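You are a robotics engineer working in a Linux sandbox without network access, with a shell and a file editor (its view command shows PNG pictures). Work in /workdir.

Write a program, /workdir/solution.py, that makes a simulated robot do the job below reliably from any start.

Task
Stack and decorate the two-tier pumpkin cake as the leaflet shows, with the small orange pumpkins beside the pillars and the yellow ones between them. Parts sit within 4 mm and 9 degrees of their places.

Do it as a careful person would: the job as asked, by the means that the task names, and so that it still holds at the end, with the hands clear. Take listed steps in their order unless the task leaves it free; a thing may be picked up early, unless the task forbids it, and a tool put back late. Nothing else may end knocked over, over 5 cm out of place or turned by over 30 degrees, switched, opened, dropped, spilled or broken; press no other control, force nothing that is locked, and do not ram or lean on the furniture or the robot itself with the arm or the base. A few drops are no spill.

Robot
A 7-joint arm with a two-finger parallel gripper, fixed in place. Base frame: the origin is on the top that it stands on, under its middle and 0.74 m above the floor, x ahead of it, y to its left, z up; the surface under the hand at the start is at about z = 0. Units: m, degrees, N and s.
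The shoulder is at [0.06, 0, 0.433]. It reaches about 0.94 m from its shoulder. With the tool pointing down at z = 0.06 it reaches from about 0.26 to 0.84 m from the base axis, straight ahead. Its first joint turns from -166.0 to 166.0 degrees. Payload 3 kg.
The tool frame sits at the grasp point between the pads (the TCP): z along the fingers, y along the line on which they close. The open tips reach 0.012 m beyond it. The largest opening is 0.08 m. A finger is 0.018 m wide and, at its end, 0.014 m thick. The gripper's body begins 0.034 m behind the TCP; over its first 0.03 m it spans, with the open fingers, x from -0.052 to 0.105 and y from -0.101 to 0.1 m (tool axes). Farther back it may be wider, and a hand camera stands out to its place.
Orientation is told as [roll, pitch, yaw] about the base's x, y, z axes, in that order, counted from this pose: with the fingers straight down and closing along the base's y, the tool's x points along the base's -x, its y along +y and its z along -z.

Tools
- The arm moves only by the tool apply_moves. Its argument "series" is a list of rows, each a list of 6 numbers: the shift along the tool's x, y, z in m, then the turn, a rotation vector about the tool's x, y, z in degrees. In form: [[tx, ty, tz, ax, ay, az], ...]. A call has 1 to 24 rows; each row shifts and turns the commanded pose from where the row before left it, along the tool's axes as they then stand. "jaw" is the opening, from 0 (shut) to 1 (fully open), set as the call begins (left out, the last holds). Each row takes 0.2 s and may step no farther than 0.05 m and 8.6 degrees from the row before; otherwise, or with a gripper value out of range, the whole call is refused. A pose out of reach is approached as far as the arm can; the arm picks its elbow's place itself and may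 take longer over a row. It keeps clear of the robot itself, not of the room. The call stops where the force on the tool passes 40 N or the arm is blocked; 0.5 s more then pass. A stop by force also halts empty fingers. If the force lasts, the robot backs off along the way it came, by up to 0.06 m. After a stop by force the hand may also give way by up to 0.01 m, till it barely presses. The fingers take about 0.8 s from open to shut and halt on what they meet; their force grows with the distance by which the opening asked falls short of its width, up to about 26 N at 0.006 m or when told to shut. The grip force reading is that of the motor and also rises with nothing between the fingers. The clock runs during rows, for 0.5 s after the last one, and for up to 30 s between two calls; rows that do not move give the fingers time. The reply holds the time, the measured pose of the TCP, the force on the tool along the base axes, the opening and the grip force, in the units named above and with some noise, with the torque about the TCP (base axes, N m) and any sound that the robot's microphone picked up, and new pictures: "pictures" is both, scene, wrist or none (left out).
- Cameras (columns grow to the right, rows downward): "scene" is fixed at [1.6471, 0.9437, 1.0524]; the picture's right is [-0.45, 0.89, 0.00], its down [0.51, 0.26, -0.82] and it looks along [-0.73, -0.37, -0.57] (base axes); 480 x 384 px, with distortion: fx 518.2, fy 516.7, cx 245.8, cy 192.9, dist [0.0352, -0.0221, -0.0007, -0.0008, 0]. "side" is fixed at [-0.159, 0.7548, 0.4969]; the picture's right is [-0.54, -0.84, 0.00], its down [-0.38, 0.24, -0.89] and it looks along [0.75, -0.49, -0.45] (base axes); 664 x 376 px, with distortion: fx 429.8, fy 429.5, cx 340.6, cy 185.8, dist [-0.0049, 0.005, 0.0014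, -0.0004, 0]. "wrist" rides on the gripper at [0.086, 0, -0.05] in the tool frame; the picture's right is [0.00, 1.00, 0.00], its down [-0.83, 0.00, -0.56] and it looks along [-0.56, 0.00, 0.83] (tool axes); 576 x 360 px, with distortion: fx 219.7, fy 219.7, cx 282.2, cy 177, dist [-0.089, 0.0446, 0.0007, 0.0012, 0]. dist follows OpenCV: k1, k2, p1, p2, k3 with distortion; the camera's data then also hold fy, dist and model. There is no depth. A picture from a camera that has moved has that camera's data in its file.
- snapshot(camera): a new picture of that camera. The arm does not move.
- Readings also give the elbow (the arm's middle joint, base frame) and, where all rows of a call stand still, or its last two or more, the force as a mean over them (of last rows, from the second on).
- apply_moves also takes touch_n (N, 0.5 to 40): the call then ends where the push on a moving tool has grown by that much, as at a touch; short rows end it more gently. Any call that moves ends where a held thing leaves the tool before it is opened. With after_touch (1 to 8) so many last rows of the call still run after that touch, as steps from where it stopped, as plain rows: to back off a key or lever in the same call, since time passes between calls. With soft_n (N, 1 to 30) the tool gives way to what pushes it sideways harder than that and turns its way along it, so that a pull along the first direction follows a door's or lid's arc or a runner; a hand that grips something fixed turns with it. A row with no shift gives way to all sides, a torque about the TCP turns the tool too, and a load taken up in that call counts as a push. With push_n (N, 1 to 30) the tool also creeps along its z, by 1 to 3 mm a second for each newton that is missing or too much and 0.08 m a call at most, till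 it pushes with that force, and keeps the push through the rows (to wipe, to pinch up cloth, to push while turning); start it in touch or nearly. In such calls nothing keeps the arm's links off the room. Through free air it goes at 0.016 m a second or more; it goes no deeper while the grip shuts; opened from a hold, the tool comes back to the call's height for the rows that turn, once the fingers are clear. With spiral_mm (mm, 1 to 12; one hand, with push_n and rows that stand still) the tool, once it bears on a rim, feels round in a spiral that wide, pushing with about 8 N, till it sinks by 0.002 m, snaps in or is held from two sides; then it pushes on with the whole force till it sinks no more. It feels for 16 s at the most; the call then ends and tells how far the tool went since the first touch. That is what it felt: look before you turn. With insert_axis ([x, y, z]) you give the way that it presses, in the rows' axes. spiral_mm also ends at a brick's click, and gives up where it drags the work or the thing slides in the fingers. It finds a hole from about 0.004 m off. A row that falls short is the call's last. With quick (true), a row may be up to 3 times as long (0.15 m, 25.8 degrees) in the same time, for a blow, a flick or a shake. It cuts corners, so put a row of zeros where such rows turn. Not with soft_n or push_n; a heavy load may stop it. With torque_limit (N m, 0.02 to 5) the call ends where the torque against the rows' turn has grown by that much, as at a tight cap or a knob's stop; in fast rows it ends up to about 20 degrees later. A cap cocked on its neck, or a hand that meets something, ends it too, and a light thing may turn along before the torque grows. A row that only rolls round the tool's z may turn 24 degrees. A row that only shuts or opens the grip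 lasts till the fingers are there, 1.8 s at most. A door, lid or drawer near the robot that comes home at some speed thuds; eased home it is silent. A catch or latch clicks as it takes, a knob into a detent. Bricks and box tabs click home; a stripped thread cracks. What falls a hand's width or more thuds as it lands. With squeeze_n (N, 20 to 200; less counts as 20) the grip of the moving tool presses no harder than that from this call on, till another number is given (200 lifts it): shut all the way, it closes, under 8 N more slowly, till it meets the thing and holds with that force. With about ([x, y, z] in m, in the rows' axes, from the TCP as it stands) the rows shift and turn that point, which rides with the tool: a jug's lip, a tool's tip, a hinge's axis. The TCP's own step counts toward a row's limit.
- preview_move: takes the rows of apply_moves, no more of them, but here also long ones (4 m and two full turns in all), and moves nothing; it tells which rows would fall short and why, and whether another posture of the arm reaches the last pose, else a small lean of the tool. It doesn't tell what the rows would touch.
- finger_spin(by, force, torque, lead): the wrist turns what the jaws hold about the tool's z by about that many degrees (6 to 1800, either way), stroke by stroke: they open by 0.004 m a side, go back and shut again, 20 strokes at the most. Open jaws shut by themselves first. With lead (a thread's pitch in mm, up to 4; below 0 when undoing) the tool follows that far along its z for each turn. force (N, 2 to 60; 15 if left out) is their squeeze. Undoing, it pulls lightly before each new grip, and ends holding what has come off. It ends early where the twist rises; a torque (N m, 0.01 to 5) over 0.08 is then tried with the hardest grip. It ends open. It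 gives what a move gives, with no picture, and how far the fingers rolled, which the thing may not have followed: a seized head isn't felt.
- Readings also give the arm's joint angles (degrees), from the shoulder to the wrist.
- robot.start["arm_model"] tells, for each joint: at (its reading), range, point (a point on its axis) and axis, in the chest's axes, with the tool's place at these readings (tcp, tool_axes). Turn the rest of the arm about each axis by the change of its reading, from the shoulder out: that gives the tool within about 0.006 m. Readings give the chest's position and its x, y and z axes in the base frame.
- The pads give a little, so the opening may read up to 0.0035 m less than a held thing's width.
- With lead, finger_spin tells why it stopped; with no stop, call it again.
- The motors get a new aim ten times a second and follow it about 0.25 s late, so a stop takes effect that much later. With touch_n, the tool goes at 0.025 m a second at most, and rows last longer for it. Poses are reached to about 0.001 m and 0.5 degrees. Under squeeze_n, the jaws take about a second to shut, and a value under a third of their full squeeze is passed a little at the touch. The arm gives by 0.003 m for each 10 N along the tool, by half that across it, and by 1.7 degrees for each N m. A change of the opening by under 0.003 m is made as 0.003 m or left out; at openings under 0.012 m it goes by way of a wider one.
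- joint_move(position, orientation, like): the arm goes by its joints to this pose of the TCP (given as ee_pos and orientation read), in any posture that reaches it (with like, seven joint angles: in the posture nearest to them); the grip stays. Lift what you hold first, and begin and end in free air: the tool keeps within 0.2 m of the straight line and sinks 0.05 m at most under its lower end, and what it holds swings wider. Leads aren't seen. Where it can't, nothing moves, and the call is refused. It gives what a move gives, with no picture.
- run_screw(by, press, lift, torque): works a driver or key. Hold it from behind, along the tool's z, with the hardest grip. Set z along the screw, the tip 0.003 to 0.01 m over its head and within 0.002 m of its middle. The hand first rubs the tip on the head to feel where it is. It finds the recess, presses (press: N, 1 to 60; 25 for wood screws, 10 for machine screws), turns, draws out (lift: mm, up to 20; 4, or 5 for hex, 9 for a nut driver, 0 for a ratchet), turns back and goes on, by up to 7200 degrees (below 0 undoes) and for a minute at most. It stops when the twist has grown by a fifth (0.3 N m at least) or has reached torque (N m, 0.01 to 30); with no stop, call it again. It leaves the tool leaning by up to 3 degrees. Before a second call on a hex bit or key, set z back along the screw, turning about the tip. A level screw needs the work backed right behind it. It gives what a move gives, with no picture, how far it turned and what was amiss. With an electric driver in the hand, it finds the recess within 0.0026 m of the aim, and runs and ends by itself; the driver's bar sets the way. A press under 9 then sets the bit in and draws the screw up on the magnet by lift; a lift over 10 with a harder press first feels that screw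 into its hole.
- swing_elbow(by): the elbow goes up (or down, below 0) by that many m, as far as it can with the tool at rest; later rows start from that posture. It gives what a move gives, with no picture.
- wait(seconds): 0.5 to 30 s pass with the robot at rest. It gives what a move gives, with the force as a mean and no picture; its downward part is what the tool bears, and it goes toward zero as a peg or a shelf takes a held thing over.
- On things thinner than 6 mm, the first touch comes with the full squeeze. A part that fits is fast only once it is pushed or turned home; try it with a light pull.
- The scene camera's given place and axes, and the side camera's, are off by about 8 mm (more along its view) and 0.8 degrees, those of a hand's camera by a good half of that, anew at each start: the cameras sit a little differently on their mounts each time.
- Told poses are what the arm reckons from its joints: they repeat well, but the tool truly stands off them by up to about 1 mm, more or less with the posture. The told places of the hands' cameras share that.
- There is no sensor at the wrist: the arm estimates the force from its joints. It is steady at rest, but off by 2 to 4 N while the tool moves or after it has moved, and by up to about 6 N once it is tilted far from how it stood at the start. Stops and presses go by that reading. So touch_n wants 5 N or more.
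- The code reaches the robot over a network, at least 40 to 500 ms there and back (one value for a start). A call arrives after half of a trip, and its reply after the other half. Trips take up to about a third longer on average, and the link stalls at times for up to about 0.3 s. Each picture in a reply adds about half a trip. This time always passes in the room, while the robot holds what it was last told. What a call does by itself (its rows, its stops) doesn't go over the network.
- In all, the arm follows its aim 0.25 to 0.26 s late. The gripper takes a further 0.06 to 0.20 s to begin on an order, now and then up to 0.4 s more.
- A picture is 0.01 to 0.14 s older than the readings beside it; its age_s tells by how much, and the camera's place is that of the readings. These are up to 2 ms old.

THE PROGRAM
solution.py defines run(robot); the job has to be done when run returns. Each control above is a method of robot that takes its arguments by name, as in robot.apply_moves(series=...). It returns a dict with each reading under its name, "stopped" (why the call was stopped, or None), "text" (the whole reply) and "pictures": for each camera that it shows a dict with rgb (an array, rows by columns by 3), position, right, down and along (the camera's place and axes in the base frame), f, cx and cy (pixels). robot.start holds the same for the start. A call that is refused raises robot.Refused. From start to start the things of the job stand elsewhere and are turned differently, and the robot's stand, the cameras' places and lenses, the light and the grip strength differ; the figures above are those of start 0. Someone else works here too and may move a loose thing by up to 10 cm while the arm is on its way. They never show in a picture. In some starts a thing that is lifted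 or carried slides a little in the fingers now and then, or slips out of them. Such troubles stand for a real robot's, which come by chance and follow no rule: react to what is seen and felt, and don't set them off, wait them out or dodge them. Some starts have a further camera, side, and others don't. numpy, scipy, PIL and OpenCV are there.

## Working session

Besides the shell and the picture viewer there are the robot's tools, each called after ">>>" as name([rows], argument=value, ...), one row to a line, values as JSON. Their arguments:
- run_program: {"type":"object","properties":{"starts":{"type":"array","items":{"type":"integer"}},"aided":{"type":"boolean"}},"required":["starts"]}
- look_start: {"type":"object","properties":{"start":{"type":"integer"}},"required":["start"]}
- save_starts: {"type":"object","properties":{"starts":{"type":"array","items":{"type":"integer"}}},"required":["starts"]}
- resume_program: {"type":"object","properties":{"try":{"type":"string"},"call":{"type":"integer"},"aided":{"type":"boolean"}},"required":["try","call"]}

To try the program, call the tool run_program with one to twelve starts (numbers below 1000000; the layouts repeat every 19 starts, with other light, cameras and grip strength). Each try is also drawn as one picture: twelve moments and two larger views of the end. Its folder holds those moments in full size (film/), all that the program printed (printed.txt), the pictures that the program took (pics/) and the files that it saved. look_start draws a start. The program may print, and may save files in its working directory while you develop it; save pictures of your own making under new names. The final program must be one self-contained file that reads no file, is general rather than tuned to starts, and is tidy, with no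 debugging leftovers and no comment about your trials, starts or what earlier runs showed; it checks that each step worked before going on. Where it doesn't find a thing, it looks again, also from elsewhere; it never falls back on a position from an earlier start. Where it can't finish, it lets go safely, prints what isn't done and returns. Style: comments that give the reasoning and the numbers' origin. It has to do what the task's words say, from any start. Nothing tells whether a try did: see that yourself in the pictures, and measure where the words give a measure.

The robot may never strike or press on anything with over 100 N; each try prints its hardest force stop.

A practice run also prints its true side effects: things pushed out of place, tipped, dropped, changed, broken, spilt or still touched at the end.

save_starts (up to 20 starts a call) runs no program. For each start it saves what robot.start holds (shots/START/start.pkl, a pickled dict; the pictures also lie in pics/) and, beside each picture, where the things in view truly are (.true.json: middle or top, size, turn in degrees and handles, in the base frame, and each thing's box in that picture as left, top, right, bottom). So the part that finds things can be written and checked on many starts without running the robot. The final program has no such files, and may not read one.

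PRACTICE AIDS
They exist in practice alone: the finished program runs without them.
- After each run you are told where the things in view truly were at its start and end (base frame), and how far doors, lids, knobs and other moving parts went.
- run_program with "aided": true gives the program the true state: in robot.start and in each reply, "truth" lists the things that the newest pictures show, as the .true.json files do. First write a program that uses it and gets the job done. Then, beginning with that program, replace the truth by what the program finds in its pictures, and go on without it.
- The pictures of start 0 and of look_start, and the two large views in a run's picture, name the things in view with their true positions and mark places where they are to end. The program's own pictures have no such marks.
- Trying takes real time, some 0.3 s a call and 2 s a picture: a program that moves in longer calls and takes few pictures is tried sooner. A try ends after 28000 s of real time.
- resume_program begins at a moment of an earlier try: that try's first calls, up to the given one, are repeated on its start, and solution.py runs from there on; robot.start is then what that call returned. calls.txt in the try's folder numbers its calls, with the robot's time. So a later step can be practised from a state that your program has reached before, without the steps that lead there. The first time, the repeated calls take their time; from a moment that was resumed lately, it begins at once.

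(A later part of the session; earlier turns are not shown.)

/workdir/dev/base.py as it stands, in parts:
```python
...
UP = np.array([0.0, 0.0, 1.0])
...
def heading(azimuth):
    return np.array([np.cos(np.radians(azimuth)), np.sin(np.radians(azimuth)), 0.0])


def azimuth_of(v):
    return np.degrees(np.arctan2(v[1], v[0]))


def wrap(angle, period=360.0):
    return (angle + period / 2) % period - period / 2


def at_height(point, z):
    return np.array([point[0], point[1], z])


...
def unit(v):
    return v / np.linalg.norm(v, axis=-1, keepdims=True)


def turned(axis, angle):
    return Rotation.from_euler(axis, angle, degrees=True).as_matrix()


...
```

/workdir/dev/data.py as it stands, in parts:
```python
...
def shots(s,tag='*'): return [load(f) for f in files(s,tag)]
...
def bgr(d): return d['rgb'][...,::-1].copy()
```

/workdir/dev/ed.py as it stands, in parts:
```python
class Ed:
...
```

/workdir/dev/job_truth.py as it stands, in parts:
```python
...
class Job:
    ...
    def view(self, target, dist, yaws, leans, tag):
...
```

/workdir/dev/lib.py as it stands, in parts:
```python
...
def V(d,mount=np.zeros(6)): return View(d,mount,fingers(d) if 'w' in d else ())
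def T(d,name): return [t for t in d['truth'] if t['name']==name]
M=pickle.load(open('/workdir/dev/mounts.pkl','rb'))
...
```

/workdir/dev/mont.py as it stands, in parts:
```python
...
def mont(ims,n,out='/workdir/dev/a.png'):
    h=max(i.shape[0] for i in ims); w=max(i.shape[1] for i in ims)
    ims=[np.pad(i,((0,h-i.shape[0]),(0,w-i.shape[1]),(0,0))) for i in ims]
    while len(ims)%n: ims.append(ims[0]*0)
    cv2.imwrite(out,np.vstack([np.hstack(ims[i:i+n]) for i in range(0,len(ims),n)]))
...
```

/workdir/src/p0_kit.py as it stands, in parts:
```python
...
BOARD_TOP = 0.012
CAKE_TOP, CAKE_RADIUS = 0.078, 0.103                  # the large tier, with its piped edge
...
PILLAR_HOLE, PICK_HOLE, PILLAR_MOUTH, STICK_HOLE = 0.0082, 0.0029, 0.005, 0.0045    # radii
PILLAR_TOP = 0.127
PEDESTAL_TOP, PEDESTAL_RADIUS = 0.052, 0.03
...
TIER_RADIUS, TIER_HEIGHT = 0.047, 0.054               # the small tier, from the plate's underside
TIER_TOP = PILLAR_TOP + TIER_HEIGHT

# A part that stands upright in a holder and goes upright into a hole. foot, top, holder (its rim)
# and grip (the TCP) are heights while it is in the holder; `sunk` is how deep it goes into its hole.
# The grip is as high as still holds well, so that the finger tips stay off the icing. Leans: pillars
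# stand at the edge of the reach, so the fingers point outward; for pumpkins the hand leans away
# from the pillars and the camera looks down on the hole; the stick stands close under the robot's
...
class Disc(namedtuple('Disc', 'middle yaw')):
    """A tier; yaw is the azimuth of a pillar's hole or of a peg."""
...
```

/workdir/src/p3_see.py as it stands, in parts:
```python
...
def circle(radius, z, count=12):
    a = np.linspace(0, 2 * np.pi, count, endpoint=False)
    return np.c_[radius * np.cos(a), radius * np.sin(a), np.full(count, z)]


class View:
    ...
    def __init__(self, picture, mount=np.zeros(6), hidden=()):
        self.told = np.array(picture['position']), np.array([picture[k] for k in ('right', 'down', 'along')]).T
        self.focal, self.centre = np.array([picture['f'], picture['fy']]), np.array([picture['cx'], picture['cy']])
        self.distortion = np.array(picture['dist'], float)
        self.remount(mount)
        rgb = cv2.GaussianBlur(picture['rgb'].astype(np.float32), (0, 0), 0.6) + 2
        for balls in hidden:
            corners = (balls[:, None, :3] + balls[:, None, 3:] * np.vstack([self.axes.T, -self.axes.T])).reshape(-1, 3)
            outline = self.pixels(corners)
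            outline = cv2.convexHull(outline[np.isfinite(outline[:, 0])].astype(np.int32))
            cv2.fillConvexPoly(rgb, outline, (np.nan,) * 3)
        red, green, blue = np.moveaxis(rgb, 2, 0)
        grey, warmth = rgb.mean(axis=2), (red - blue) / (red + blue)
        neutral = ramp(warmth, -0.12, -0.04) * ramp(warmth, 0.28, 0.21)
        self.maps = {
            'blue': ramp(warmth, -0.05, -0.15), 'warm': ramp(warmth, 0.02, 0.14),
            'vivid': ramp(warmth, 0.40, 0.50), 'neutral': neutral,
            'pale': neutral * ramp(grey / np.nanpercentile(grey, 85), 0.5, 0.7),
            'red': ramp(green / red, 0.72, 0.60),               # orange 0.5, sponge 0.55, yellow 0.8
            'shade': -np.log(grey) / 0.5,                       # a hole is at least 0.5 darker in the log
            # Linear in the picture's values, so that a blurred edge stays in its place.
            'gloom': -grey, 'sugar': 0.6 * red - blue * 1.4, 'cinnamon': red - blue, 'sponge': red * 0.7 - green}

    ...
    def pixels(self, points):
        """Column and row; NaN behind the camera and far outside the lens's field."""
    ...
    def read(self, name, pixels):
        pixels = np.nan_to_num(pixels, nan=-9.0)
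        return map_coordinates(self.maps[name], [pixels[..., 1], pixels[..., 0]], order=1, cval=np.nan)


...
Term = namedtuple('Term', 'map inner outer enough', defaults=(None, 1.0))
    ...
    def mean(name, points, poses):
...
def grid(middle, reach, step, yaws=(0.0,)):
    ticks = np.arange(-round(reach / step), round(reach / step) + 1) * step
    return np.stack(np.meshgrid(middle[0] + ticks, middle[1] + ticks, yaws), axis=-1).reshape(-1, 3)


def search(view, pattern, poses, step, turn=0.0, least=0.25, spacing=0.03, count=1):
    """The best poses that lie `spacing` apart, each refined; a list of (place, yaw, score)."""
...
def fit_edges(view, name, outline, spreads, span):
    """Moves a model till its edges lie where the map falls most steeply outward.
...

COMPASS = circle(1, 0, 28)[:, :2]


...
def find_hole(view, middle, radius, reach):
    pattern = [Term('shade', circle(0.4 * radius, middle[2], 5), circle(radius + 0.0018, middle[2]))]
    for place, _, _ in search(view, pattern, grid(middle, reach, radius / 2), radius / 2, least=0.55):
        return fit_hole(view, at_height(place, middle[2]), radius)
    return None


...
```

```bash
cd /workdir; cat dev/lib.py dev/data.py dev/ed.py dev/mont.py dev/e0.py dev/e.py dev/t.py; ls runs/066_start2 | head -120 | tr '\n' ' '
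```

```text
import sys,time,warnings
exec(''.join(open(f'/workdir/src/{n}.py').read() for n in ('p1_arm','p0_kit','p2_plan','p3_see','p4_job')))
from data import *
np.set_printoptions(suppress=True,precision=2,linewidth=200)
def fingers(d):
    f=np.vstack([FINGER,[[x,y,-0.046,0.003] for x in(-0.009,0.009) for y in (0.014,0.03)]])+[0,d['w']/2,0,0.0015]
    return [posed(f*[1,s,1,1],d['ee_pos'],d['R']) for s in (1,-1)]
def V(d,mount=np.zeros(6)): return View(d,mount,fingers(d) if 'w' in d else ())
def T(d,name): return [t for t in d['truth'] if t['name']==name]
M=pickle.load(open('/workdir/dev/mounts.pkl','rb'))
NM={'pillar':'cake pillar','orange pumpkin':'small sugar pumpkin','yellow pumpkin':'small sugar pumpkin','large pumpkin':'large sugar pumpkin','cinnamon stick':'cinnamon stick'}
KIND={k.name:k for k in (PILLAR,ORANGE,YELLOW,LARGE,STICK)}
def patch(d,v,P,r=30,k=3,text=''):
    u=v.pixels(P); im=up(cv2.getRectSubPix(bgr(d),(2*r,2*r),tuple(map(float,u))),k); cv2.drawMarker(im,(r*k,r*k),(0,255,0),0,8,1)
    cv2.putText(im,text,(2,12),0,0.45,(0,0,255),1); return im
import pickle,glob,cv2,numpy as np
from mont import *
def files(s,tag='*'): return sorted(glob.glob(f'/workdir/runs/06[56]_start{s}/s???_{tag}.pkl'))
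def load(f):
    d=pickle.load(open(f,'rb')); d['rgb']=cv2.imdecode(d['png'],1); return d
def shots(s,tag='*'): return [load(f) for f in files(s,tag)]
def start(s): return pickle.load(open(f'/workdir/shots/{s}/start.pkl','rb'))
def bgr(d): return d['rgb'][...,::-1].copy()
class Ed:
    def __init__(s,n): s.p=f'/workdir/src/{n}.py'; s.s=open(s.p).read()
    def __call__(s,a,b):
        assert s.s.count(a)==1,(s.s.count(a),a)
        s.s=s.s.replace(a,b); open(s.p,'w').write(s.s)
    def between(s,a,b,new):
        i=s.s.index(a); j=s.s.index(b,i) if b else len(s.s); s.s=s.s[:i]+new+s.s[j:]; open(s.p,'w').write(s.s)
import cv2,numpy as np,sys
def mont(ims,n,out='/workdir/dev/a.png'):
    h=max(i.shape[0] for i in ims); w=max(i.shape[1] for i in ims)
    ims=[np.pad(i,((0,h-i.shape[0]),(0,w-i.shape[1]),(0,0))) for i in ims]
    while len(ims)%n: ims.append(ims[0]*0)
    cv2.imwrite(out,np.vstack([np.hstack(ims[i:i+n]) for i in range(0,len(ims),n)]))
def up(i,k): return cv2.resize(i,None,fx=k,fy=k,interpolation=cv2.INTER_CUBIC)
def gam(i,g): return (255*(i/255.)**g).astype(np.uint8)
def tr(robot,name='small cake tier'):
    for c in ('wrist','scene'):
        r=robot.snapshot(camera=c); o=[t for t in r['truth'] if t['name']==name]
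        if o: return o[0]
def setup(robot):
    arm=Arm(robot); t=tr(robot); T=at_height(t['centre'],0); az=azimuth_of(-arm.R[:,2]); e=heading(az)
    def rep(tag):
        t=tr(robot); a=np.radians(t['tilt']); c=t['centre']-0.021*(np.cos(a)*UP-np.sin(a)*heading(azimuth_of(-arm.R[:,2]))); d=c-T
        print(tag,'al %.0f sd %.0f z %.0f'%(-d@e*1e3,d@heading(az+90)*1e3,d[2]*1e3),'tilt',t['tilt'],t['yaw'],arm.force,arm.width,arm.squeeze,np.round(arm.R.T@(c-arm.p)*1e3,1))
    return arm,T,az,e,rep,(lambda *s: scoop_pose(T,az,*s))
def vpush(arm,T,az,S):
    pl=Planner(arm); e=heading(az); p0,R0=arm.aim; q0=arm.q
    arm.move(p0+0.12*UP,R0); q1=arm.q
    R=leaning(az if abs(wrap(az-azimuth_of(T)))<100 else az+180,0); z=0.076*UP; p=T-0.04*e+z
    pl.swing(p+0.12*UP,R,pl.posture(p+0.12*UP,R)); arm.move(p+0.04*UP,R); arm.move(p,R,step=0.008)
    arm.move(T+(S-0.0325)*e+z,R,step=0.003); arm.move(T+(S-0.038)*e+z,R); arm.move(p+0.12*UP,R)
    pl.swing(p0+0.12*UP+0.006*e,R0,q1)
def fpush(arm,T,az,S):
    pl=Planner(arm); e=heading(az); p0,R0=arm.aim; q0=arm.q
    arm.move(p0+0.12*UP,R0); q1=arm.q; arm.jaws(0.016)
    R=leaning(az if abs(wrap(az-azimuth_of(T)))<100 else az+180,0); z=0.080*UP; p=T-0.064*e+z
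    pl.swing(p+0.12*UP,R,pl.posture(p+0.12*UP,R)); arm.move(p+0.04*UP,R); arm.align(p,R)
    arm.move(T+(S-0.055)*e+z,R,step=0.002); arm.move(T+(S-0.062)*e+z,R); arm.move(p+0.12*UP,R); arm.jaws(0.08)
    pl.swing(p0+0.12*UP+0.008*e,R0,q1)
def run(robot):
    arm,T,az,e,rep,S=setup(robot); slow=dict(step=0.002,turn=1); print(az)
    fpush(arm,T,az,0.009); rep('pushed')
    arm.align(*S(0.097,0.066,36)); arm.move(*S(0.077,0.0505,34),step=0.004); rep('rim')
    arm.move(*S(0.065,0.0495,31),step=0.004); arm.move(*S(0.050,0.0495,29),step=0.002); rep('in')
    for s in SCOOP[3:]: arm.move(*S(*s),**slow)
    rep('tip'); arm.jaws(0.0455); rep('shut'); p=arm.aim[0]
    for rise,pitch in ((0.006,15),(0.03,14)): arm.move(p+rise*UP,sideways(az,pitch),step=0.003,turn=1.5); rep(rise)
    R=arm.aim[1]
    for k in range(3):
        arm.move(p+0.13*UP,R); arm.move(p+0.13*UP+0.08*heading(az+90),R); arm.move(p+0.13*UP+0.05*e,R); arm.move(p+0.03*UP,R); robot.wait(seconds=10); rep('shaken')
    arm.move(p+0.008*UP,sideways(az,16),step=0.003); arm.jaws(0.08); arm.move(*S(0.050,0.056,22.5),**slow); arm.move(*S(0.055,0.049,29),**slow); rep('down')
from lib import *
st={}
def rec(n,d,p,q,s):
    if p is None: print('miss',n,s); return
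    y=d['R'][:,1]; e=(p-q)*1e3; st.setdefault(n,[]).append((e@np.cross(y,UP),e@y,s))
for s in range(13):
    filled=set(); P=shots(s,'prepick'); Q=shots(s,'preset'); D=shots(s,'done')
    for d in P:
        k=KIND[d['kind']]; v=V(d,M[s]); f=find_parts(v,k,grid(d['spot'],0.012,0.003),1)
        t=min(T(d,NM[k.name]),key=lambda t:apart(t['centre'],d['spot']))
        if f and f[0][0] is not k: print('colour',s,k.name)
        rec('pick '+k.name,d,f[0][1] if f else None,at_height(t['centre'],0),s)
    for i,d in enumerate(Q):
        k=KIND[d['kind']]; g=Grip(k,d['tip'],d['axis']); v=View(d,M[s],fingers(d)+[posed(part_balls(g),d['ee_pos'],d['R'])]); h=d['hole']
        if i<9:
            C=T(d,'large cake tier')[0]; cake=Disc(at_height(C['centre'],0),wrap(C['yaw']-150)); pl=PLACES[i]
            m=sight_marks(v,cake,filled); 
            if pl in m: rec('hole '+k.name[:1],d,m[pl],cake.hole(pl),s)
            o=[(p-cake.hole(q),1/(apart(p,h)+0.02)**2) for q,p in m.items() if q!=pl]
            if o: rec('rest '+k.name[:1],d,h+np.average([a for a,b in o],0,[b for a,b in o]),h,s)
            if o and pl in m: rec('rest-hole '+k.name[:1],d,h+np.average([a for a,b in o],0,[b for a,b in o]),m[pl],s)
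            if pl not in m and i!=6: print('no hole',s,i)
            for q,p in m.items():
                if q in filled: rec('mouth',d,p,cake.hole(q),s)
            filled.add(pl)
        elif s not in(9,11): rec('hole '+k.name[:1],d,find_hole(v,h,PICK_HOLE if k is LARGE else STICK_HOLE,0.005),h,s)
for n,v in st.items(): v=np.array(v); print(n.ljust(22),len(v),'mean',v[:,:2].mean(0),'sd',v[:,:2].std(0),'max',np.abs(v[:,:2]).max(0))
calls.txt film film.png pics printed.txt s000_high.pkl s001_calib.pkl s002_calib.pkl s003_calib.pkl s004_calib.pkl s005_deco.pkl s006_board.pkl s007_prepick.pkl s008_shut.pkl s009_lifted.pkl s010_preset.pkl s011_over.pkl s012_done.pkl s013_prepick.pkl s014_shut.pkl s015_lifted.pkl s016_preset.pkl s017_over.pkl s018_done.pkl s019_prepick.pkl s020_shut.pkl s021_lifted.pkl s022_preset.pkl s023_over.pkl s024_done.pkl s025_prepick.pkl s026_shut.pkl s027_lifted.pkl s028_preset.pkl s029_over.pkl s030_done.pkl s031_prepick.pkl s032_shut.pkl s033_lifted.pkl s034_preset.pkl s035_over.pkl s036_done.pkl s037_prepick.pkl s038_shut.pkl s039_lifted.pkl s040_preset.pkl s041_over.pkl s042_done.pkl s043_prepick.pkl s044_shut.pkl s045_lifted.pkl s046_preset.pkl s047_over.pkl s048_done.pkl s049_prepick.pkl s050_shut.pkl s051_lifted.pkl s052_preset.pkl s053_over.pkl s054_done.pkl s055_prepick.pkl s056_shut.pkl s057_lifted.pkl s058_preset.pkl s059_over.pkl s060_done.pkl s061_pretier.pkl s062_tier1.pkl s063_tierup.pkl s064_tierover.pkl s065_tierlow.pkl s066_tierdone.pkl s067_prepick.pkl s068_shut.pkl s069_lifted.pkl s070_preset.pkl s071_over.pkl s072_done.pkl s073_prepick.pkl s074_shut.pkl s075_lifted.pkl s076_preset.pkl s077_over.pkl s078_done.pkl s079_final.pkl solution.py 
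```

View /workdir/start0/pics/000_scene.png

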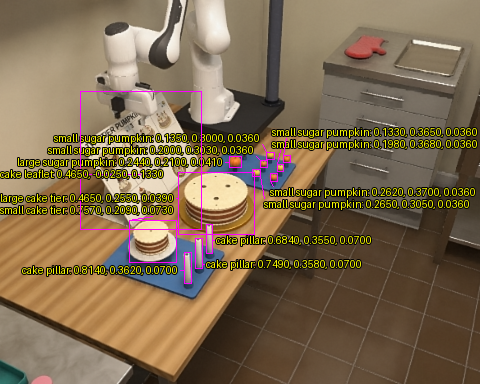

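```bash
cd /workdir/dev; cat > t.py <<'E'
from lib import *
s=2
ims=[]
for tag in ('high','deco','board','pretier','tier1','tierup','tierover','tierlow','tierdone','final'):
    d=shots(s,tag)[0]; im=bgr(d); cv2.putText(im,tag,(2,14),0,0.5,(0,0,255),1); ims.append(im)
for tag in ('preset',):
    for d in shots(s,tag)[-2:]: ims.append(bgr(d))
mont(ims,3)
E
python t.py
```

```text
(no output)
```

View /workdir/dev/a.png

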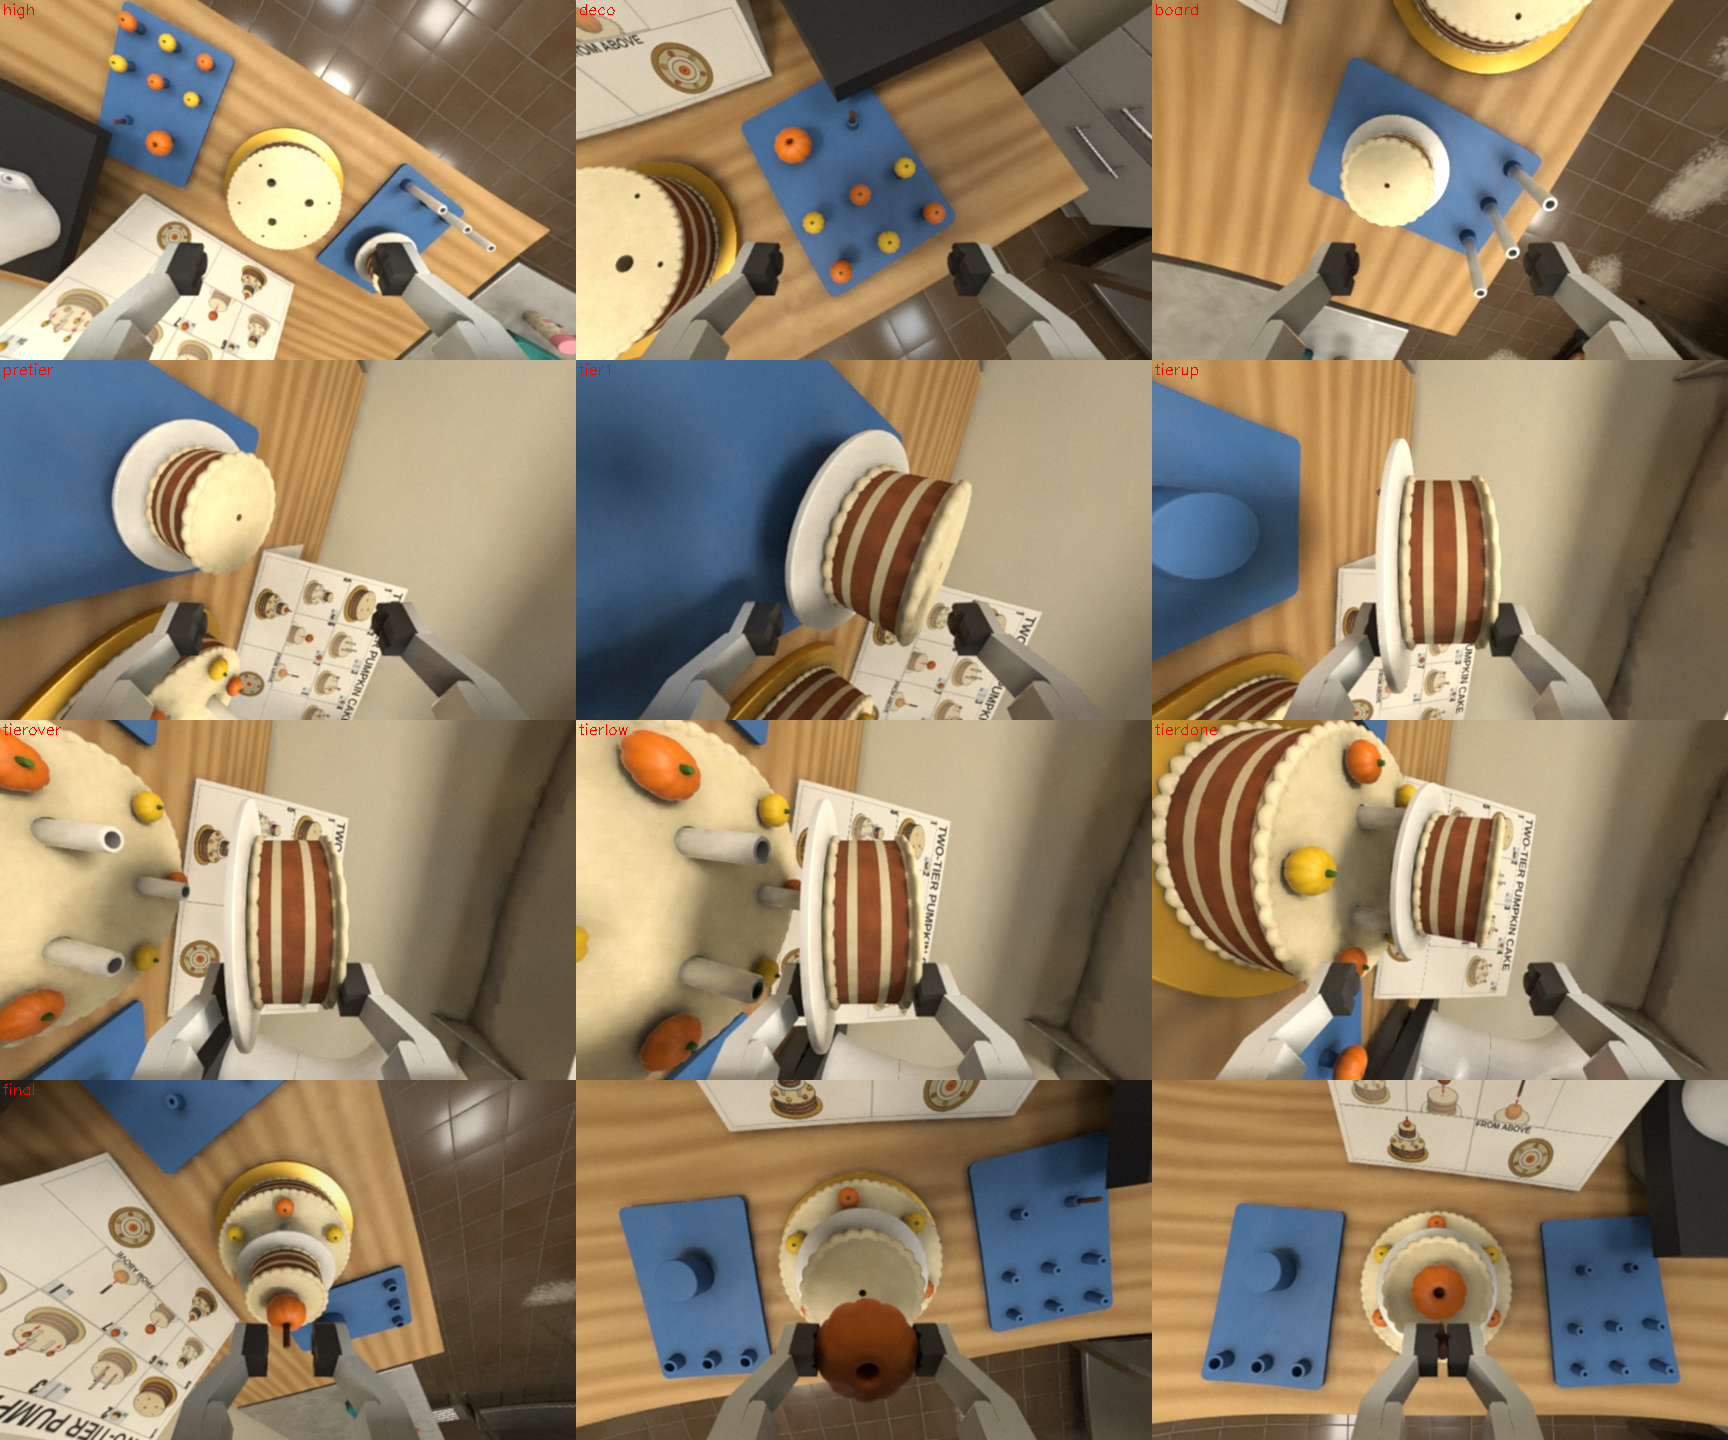

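```bash
cd /workdir/dev; cat > t.py <<'E'
from lib import *
ims=[]
for s in (2,3,5,7):
    d=shots(s,'tier1')[0]; v=V(d,M[s]); t=T(d,'small cake tier')[0]; c=at_height(t['centre'],PEDESTAL_TOP)
    az=azimuth_of(v.origin-c); A=np.radians(az+np.linspace(-70,70,420)); H=np.linspace(0.062,-0.002,257)
    P=c+np.stack([0.047*np.cos(A)[None]+0*H[:,None],0.047*np.sin(A)[None]+0*H[:,None],H[:,None]+0*A[None]],-1)
    u=v.pixels(P).astype(np.float32); im=cv2.remap(bgr(d),u[...,0],u[...,1],cv2.INTER_CUBIC); ims.append(im)
    pr=np.nanmean(v.read('sponge',u)[:,150:270],1); g=gaussian_filter1d(pr,2,order=1)
    pk=[i for i in range(3,254) if abs(g[i])>1.5 and abs(g[i])==np.abs(g[i-3:i+4]).max()]
    print(s,t['centre'],t['yaw'],[(round(H[i]*1e3,1),int(np.sign(g[i]))) for i in pk])
mont(ims,2)
E
python t.py; grep -h held ../runs/066_start{2,3,4,5}/printed.txt; cat ../runs/083*/printed.txt | head -30
```

```text
2 [0.733, 0.237, 0.073] 175.0 [(np.float64(61.2), -1), (np.float64(51.5), 1), (np.float64(47.5), 1), (np.float64(38.8), -1), (np.float64(33.5), 1), (np.float64(21.8), -1), (np.float64(16.2), 1), (np.float64(9.8), -1), (np.float64(5.0), 1), (np.float64(2.0), -1)]
3 [0.736, 0.23, 0.073] -175.0 [(np.float64(61.0), -1), (np.float64(52.0), 1), (np.float64(47.5), 1), (np.float64(38.8), -1), (np.float64(33.2), 1), (np.float64(21.2), -1), (np.float64(15.8), 1), (np.float64(9.3), -1), (np.float64(4.5), 1), (np.float64(1.3), -1)]
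5 [0.775, 0.211, 0.073] -179.0 [(np.float64(51.8), 1), (np.float64(47.5), 1), (np.float64(38.8), -1), (np.float64(33.5), 1), (np.float64(21.5), -1), (np.float64(16.2), 1), (np.float64(9.5), -1), (np.float64(4.7), 1), (np.float64(1.3), -1)]
7 [0.757, 0.234, 0.073] -169.0 [(np.float64(52.0), 1), (np.float64(48.2), 1), (np.float64(39.8), -1), (np.float64(34.5), 1), (np.float64(22.8), -1), (np.float64(17.5), 1), (np.float64(11.2), -1), (np.float64(6.5), 1), (np.float64(3.5), -1)]
   held [-0.1 -6.1 49.5] 175.0 15 0.0428 7.8 None
   held [-0.6 -5.9 49.6] -180.0 16 0.0428 8.0 None
   held [-0.6 -6.4 49.5] -180.0 16 0.0428 8.0 None
   held [-0.  -7.1 47.5] -175.0 15 0.0424 8.6 None
   held [ 0.6 -6.6 47.1] -180.0 16 0.0424 8.1 None
   held [ 0.6 -6.2 46.8] -180.0 16 0.0424 8.2 None
   held [-0.1 -7.6 48.9] -180.0 15 0.0429 7.4 None
   held [ 0.5 -6.9 49. ] -180.0 16 0.0429 7.5 None
   held [ 0.1 -6.8 48.9] -180.0 16 0.0429 7.6 None
   held [-0.8 -6.1 48.5] -179.0 15 0.0437 8.0 None
   held [-0.1 -8.6 51.7] -179.0 20 0.0437 8.2 None
   held [ 0.5 -9.3 52.3] 180.0 20 0.0437 8.3 None
63.099999999999994
pushed al -9 sd 0 z 52 tilt 0 132.0 [1.5 0.  1.6] 0.0797 0.1 [ -0.6 -99.8 141.3]
rim al -9 sd 0 z 52 tilt 0 131.0 [1.6 0.7 4.8] 0.0797 0.0 [ 0.6 -0.2 50.8]
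in al -7 sd 0 z 52 tilt 0 131.0 [2.9 1.7 4.1] 0.0797 0.0 [  1.2 -16.9  32.4]
tip al -6 sd 0 z 56 tilt 7 131.0 [2.1 0.5 0.9] 0.0799 0.9 [  0.3 -31.5  39. ]
shut al -2 sd 1 z 59 tilt 20 132.0 [ 1.8  0.  -0.2] 0.0449 5.0 [  0.1 -27.3  41. ]
0.006 al -1 sd 1 z 66 tilt 16 132.0 [ 2.3  0.5 -0.6] 0.0455 6.1 [  0.1 -28.4  40.7]
0.03 al -0 sd 2 z 92 tilt 15 132.0 [2.7 0.2 0.2] 0.0455 5.8 [ -0.4 -27.2  40.9]
shaken al 0 sd 0 z 92 tilt 15 132.0 [ 2.9  1.6 -0.5] 0.0455 6.6 [  0.2 -27.7  40.6]
shaken al 1 sd 1 z 91 tilt 15 132.0 [ 2.6  2.1 -1. ] 0.0455 6.0 [ -0.1 -27.5  40.6]
shaken al 1 sd 1 z 91 tilt 15 132.0 [ 2.4  1.2 -0.1] 0.0455 5.2 [ -0.5 -27.9  41.2]
down al 1 sd 0 z 52 tilt 0 131.0 [3.4 0.7 1.8] 0.0795 0.0 [-0.1 -9.8 42.6]
```

View /workdir/dev/a.png

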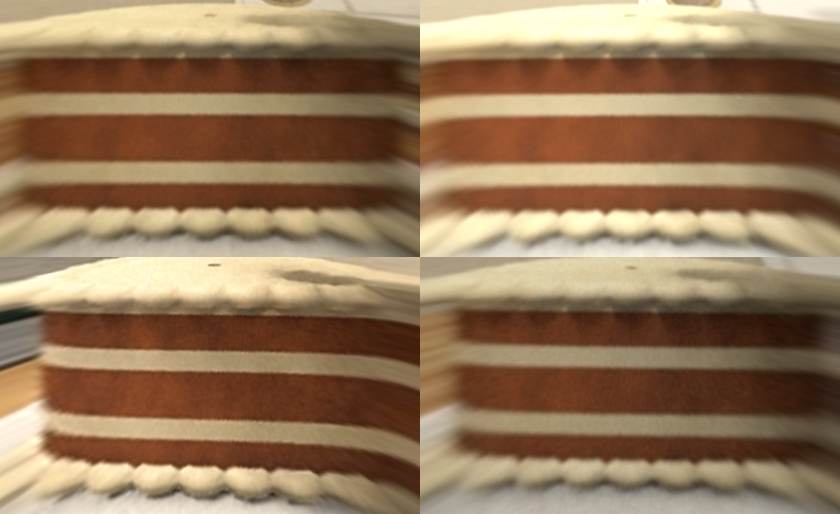

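```bash
cd /workdir/dev; cat >> ../src/p3_see.py <<'E'



def fit_tier(view, middle, axis, spread=0.004):
    """The small tier seen from the side, by its layers: the middle of its underside, and its axis."""
    to_camera = view.origin - middle
    front = unit(to_camera - (to_camera @ axis) * axis)
    frame = np.array([front, np.cross(axis, front), axis])
    tangent = np.arccos(min(1.0, SPONGE_RADIUS / (to_camera @ front)))
    # (angle from the front, height, outward step in angle and in height), from sponge to cream or air
    edges = np.array([(a, z, 0, s) for z, s in CREAM_EDGES for a in 0.8 * tangent * np.linspace(-1, 1, 7)]
                     + [(s * tangent, z, s, 0) for z in SPONGE_HEIGHTS for s in (-1, 1)])
    angle, height, outward, upward = edges.T[:, :, None]
    radial, level = np.c_[np.cos(angle), np.sin(angle), 0 * angle], np.c_[-np.sin(angle), np.cos(angle), 0 * angle]
    points = SPONGE_RADIUS * radial + height * UP

    def turn(x):
        return Rotation.from_rotvec([x[3], x[4], 0]).as_matrix().T @ frame

    def outline(x):
        pixels, beside, beyond = (view.pixels(middle + x[:3] + (points + 0.001 * step) @ turn(x))
                                  for step in (0, np.where(upward, level, UP), np.where(upward, upward * UP, radial)))
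        normals = unit((beside - pixels) @ [[0, 1], [-1, 0]])
        return pixels, normals * np.sign((normals * (beyond - pixels)).sum(axis=1, keepdims=True))

    span = min(1.5 * spread, 0.006) * view.focal[0] / (np.linalg.norm(to_camera) - SPONGE_RADIUS / 2)
    x, share = fit_edges(view, 'sponge', outline, [spread] * 3 + [20 * spread] * 2, max(2.0, span))
    return (middle + x[:3], turn(x)[2]) if share > 0.75 else None


def board_edges(margin, count):
    """Points `margin` outside the tier board's edges, from its pedestal, and their outward normals."""
    (x0, y0), (x1, y1) = TIER_BOARD
    xs, ys = np.linspace(x0 + 0.02, x1 - 0.02, count), np.linspace(y0 + 0.02, y1 - 0.02, count)
    rows = np.array([(x, y, 0, 0, s, 0) for y, s in ((y0, -1), (y1, 1)) for x in xs]
                    + [(x, y, 0, s, 0, 0) for x, s in ((x0, -1), (x1, 1)) for y in ys])
    return rows[:, :3] + margin * rows[:, 3:] + BOARD_TOP * UP, rows[:, 3:]


def find_board(view, near):
    """The pedestal's place, and the azimuth from there toward the pillars' end of the board."""
    pattern = [Term('blue', board_edges(-0.012, 10)[0], board_edges(0.016, 10)[0])]
    for middle, yaw, _ in search(view, pattern, grid(near, 0.016, 0.008, np.arange(0, 360, 4)), 0.008, 4, least=0.6):
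        points, normals = board_edges(0.0, 14)
        facing = normals @ turned('z', yaw).T @ (view.origin - middle) > (points * normals).sum(axis=1)
        points[facing, 2] = 0.0         # where the board's side shows, the blue ends on the table

        def outline(x):
            pixels, beside, beyond = (view.pixels(middle + at_height(x, 0) + (points + step) @ turned('z', yaw + x[2]).T)
                                      for step in (0, 0.001 * np.cross(normals, UP), 0.001 * normals))
            return pixels, edge_normals(pixels, beside, beyond)

        x, share = fit_edges(view, 'bluish', outline, [0.005, 0.005, 2.0], 6.0)
        if share > 0.6:
            return middle + at_height(x, 0), yaw + x[2]
    return None


def on_leaflet(across, up):
    """Points on the leaflet's face, from the middle of its lower edge; it leans back along x."""
    return np.array([[s * np.sin(np.radians(LEAFLET_LEAN)), y, s * np.cos(np.radians(LEAFLET_LEAN))]
                     for y in across for s in up])


def find_leaflet(view, cake):
    """The leaflet as a box. It is white against the wood, and faces the cake to within 30 degrees."""
    half, heights = LEAFLET_SIZE[0] / 2, np.linspace(0.02, 0.16, 6)
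    row = np.linspace(-half + 0.02, half - 0.02, 16)
    pattern = [Term('neutral', on_leaflet(row, [0.014]), on_leaflet(row, [0]) - [0.014, 0, 0]),
               Term('neutral', on_leaflet([0.014 - half, half - 0.014], heights),
                    on_leaflet([-0.016 - half, half + 0.016], heights))]
    poses = grid(cake.middle, 0.33, 0.012, np.arange(-30, 31, 4))
    poses[:, 2] += np.degrees(np.arctan2(poses[:, 1] - cake.middle[1], poses[:, 0] - cake.middle[0]))
    poses = poses[np.hypot(*(poses[:, :2] - cake.middle[:2]).T) > CAKE_RADIUS]
    for foot, yaw, score in search(view, pattern, poses, 0.012, 4, least=0.5):
        axes = turned('z', yaw) @ turned('y', LEAFLET_LEAN)
        half = np.array([0.03, *LEAFLET_SIZE / 2])
        return foot + axes @ (half * [1, 0, 1]), axes, half, score
    return None
E
python - <<'E'
from ed import *
e=Ed('p3_see')
e("""        normals = unit((beside - pixels) @ [[0, 1], [-1, 0]])
        return pixels, normals * np.sign((normals * (beyond - pixels)).sum(axis=1, keepdims=True))
""","""        return pixels, edge_normals(pixels, beside, beyond)
""")
e("COMPASS = circle(1, 0, 28)[:, :2]\n",'''def edge_normals(pixels, beside, beyond):
    """Outward normals, given a second pixel on each edge and one outside it."""
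    normals = unit((beside - pixels) @ [[0, 1], [-1, 0]])
    return normals * np.sign((normals * (beyond - pixels)).sum(axis=1, keepdims=True))


COMPASS = circle(1, 0, 28)[:, :2]
''')
e("""'cinnamon': red - blue, 'sponge': red * 0.7 - green}""","""'cinnamon': red - blue, 'bluish': blue - red,
            'sponge': red * 0.7 - green}""")
k=Ed('p0_kit')
k("TIER_TOP = PILLAR_TOP + TIER_HEIGHT\n","""TIER_TOP = PILLAR_TOP + TIER_HEIGHT
SPONGE_RADIUS, SPONGE_HEIGHTS = 0.047, (0.013, 0.024, 0.026, 0.028, 0.030, 0.042, 0.044)
CREAM_EDGES = ((0.016, 1), (0.0214, -1), (0.0333, 1), (0.0387, -1))     # height; +1: the cream is above
TIER_BOARD = ((-0.115, -0.1), (0.185, 0.1))           # corners, from the pedestal, x toward the pillars
LEAFLET_SIZE, LEAFLET_LEAN = np.array([0.42, 0.308]), 30.5
""")
E
cat > t.py <<'E'
from lib import *
warnings.simplefilter('ignore')
rng=np.random.default_rng(0)
for tag in ('pretier','tier1','tierup','tierover','tierlow','tierdone'):
  out=[]
  for s in range(13):
    for d in shots(s,tag)[:1]:
        t=T(d,'small cake tier')
        if not t or (s in (9,11) and tag not in ('pretier','tier1')): continue
        t=t[0]; v=V(d,M[s]); a=np.radians(t['tilt']); e=heading(azimuth_of(-d['R'][:,2])); ax=np.cos(a)*UP-np.sin(a)*e
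        c=t['centre']-0.021*ax
        g=c+rng.uniform(-0.003,0.003,3); r=fit_tier(v,g,unit(ax+rng.uniform(-0.05,0.05,3)))
        if r is None: print('fail',tag,s); continue
        er=(r[0]-c)*1e3; sd=np.cross(UP,e)
        out.append([er@e,er@sd,er[2],np.degrees(np.arcsin(-r[1]@e))-t['tilt'],np.degrees(np.arcsin(r[1]@sd))])
  out=np.array(out); print(tag,len(out),out.mean(0),out.std(0),np.abs(out).max(0))
for s in range(13):
    d=shots(s,'board')[0]; v=V(d,M[s]); t=T(d,'small cake tier')[0]; t0=time.time()
    r=find_board(v,at_height(t['centre'],0)+rng.uniform(-0.01,0.01,3)); t1=time.time()
    h=find_hole(v,at_height(t['centre'],0.106),PICK_HOLE,0.012)
    d=shots(s,'high')[0]; v=V(d,M[s]); C=T(d,'large cake tier')[0]; L=T(d,'cake leaflet'); t2=time.time()
    l=find_leaflet(v,Disc(at_height(C['centre'],0),0)); t3=time.time()
    if l and L:
        c,yaw=L[0]['centre'],L[0]['yaw'];R=turned('z',yaw)@turned('x',-30.5); f=np.array([c[0],c[1],0.133])+turned('z',yaw)@[0,-0.018,0]+R@[0,0.03,0]
        l=((l[0]-f)@turned('z',yaw)*1e3,round(wrap(azimuth_of(l[1][:,0])-yaw-90),1),round(l[3],2))
    print(s,r and ((r[0]-t['centre'])[:2]*1e3,round(wrap(r[1]-(t['yaw']-90)),1)),None if h is None else (h-t['centre'])[:2]*1e3,l,'%.1f %.1f'%(t1-t0,t3-t2))
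E
python t.py
```

```text
fail pretier 9
fail pretier 10
fail pretier 11
pretier 10 [ 0.25  0.01  1.94 -0.71 -0.53] [0.93 0.64 1.32 0.26 0.34] [1.97 1.08 3.59 1.06 1.  ]
fail tier1 2
tier1 12 [-0.02  0.37  0.86 -0.42 -0.28] [0.97 0.71 0.39 0.15 0.14] [1.8  1.84 1.3  0.71 0.5 ]
fail tierup 0
fail tierup 1
fail tierup 2
fail tierup 3
fail tierup 4
fail tierup 5
fail tierup 6
fail tierup 7
fail tierup 8
fail tierup 10
fail tierup 12Traceback (most recent call last):
  File "/workdir/dev/t.py", line 16, in <module>
    out=np.array(out); print(tag,len(out),out.mean(0),out.std(0),np.abs(out).max(0))
                                                                 ~~~~~~~~~~~~~~~^^^
    return umr_maximum(a, axis, None, out, keepdims, initial, where)
ValueError: zero-size array to reduction operation maximum which has no identity
```

```bash
cd /workdir/dev; cat > t2.py <<'E'
from lib import *
import lib
warnings.simplefilter('ignore')
ims=[]
fe=lib.fit_edges
def spy(view,name,outline,spreads,span):
    x,sh=fe(view,name,outline,spreads,span); lib.last=(outline,x,sh); return x,sh
lib.fit_edges=spy
for s,tag in ((2,'tierup'),(2,'tier1'),(9,'pretier'),(3,'tierover'),(3,'tierdone'),(3,'pretier')):
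    d=shots(s,tag)[0]; t=T(d,'small cake tier')[0]; v=V(d,M[s]); a=np.radians(t['tilt']); e=heading(azimuth_of(-d['R'][:,2])); ax=np.cos(a)*UP-np.sin(a)*e
    c=t['centre']-0.021*ax; r=fit_tier(v,c,ax); o,x,sh=lib.last; print(x,sh)
    im=up(bgr(d),3); 
    for xx,col in ((np.zeros(5),(0,255,0)),(x,(255,0,0))):
        if xx is None: continue
        P,N=o(xx)
        for p,n in zip(P,N):
            q=(p+0.5)*3-0.5; cv2.circle(im,tuple(int(round(i)) for i in q),2,col,-1); cv2.line(im,tuple(int(round(i)) for i in q),tuple(int(round(i)) for i in q+8*n),col)
    u=((v.pixels(t['centre']))*3).astype(int); ims.append(cv2.getRectSubPix(im,(500,640),(float(u[0]),float(u[1]))))
mont(ims,3)
E
python t2.py
```

```text
[ 0.   -0.    0.   -0.01  0.  ] 0.42857142857142855
[ 0.  0.  0. -0.  0.] 0.9761904761904762
[-0.    0.    0.    0.    0.02] 0.7619047619047619
[-0.  0.  0. -0. -0.] 0.4523809523809524
[-0.   -0.    0.    0.    0.01] 1.0
[-0.    0.    0.    0.01  0.02] 0.7380952380952381
```

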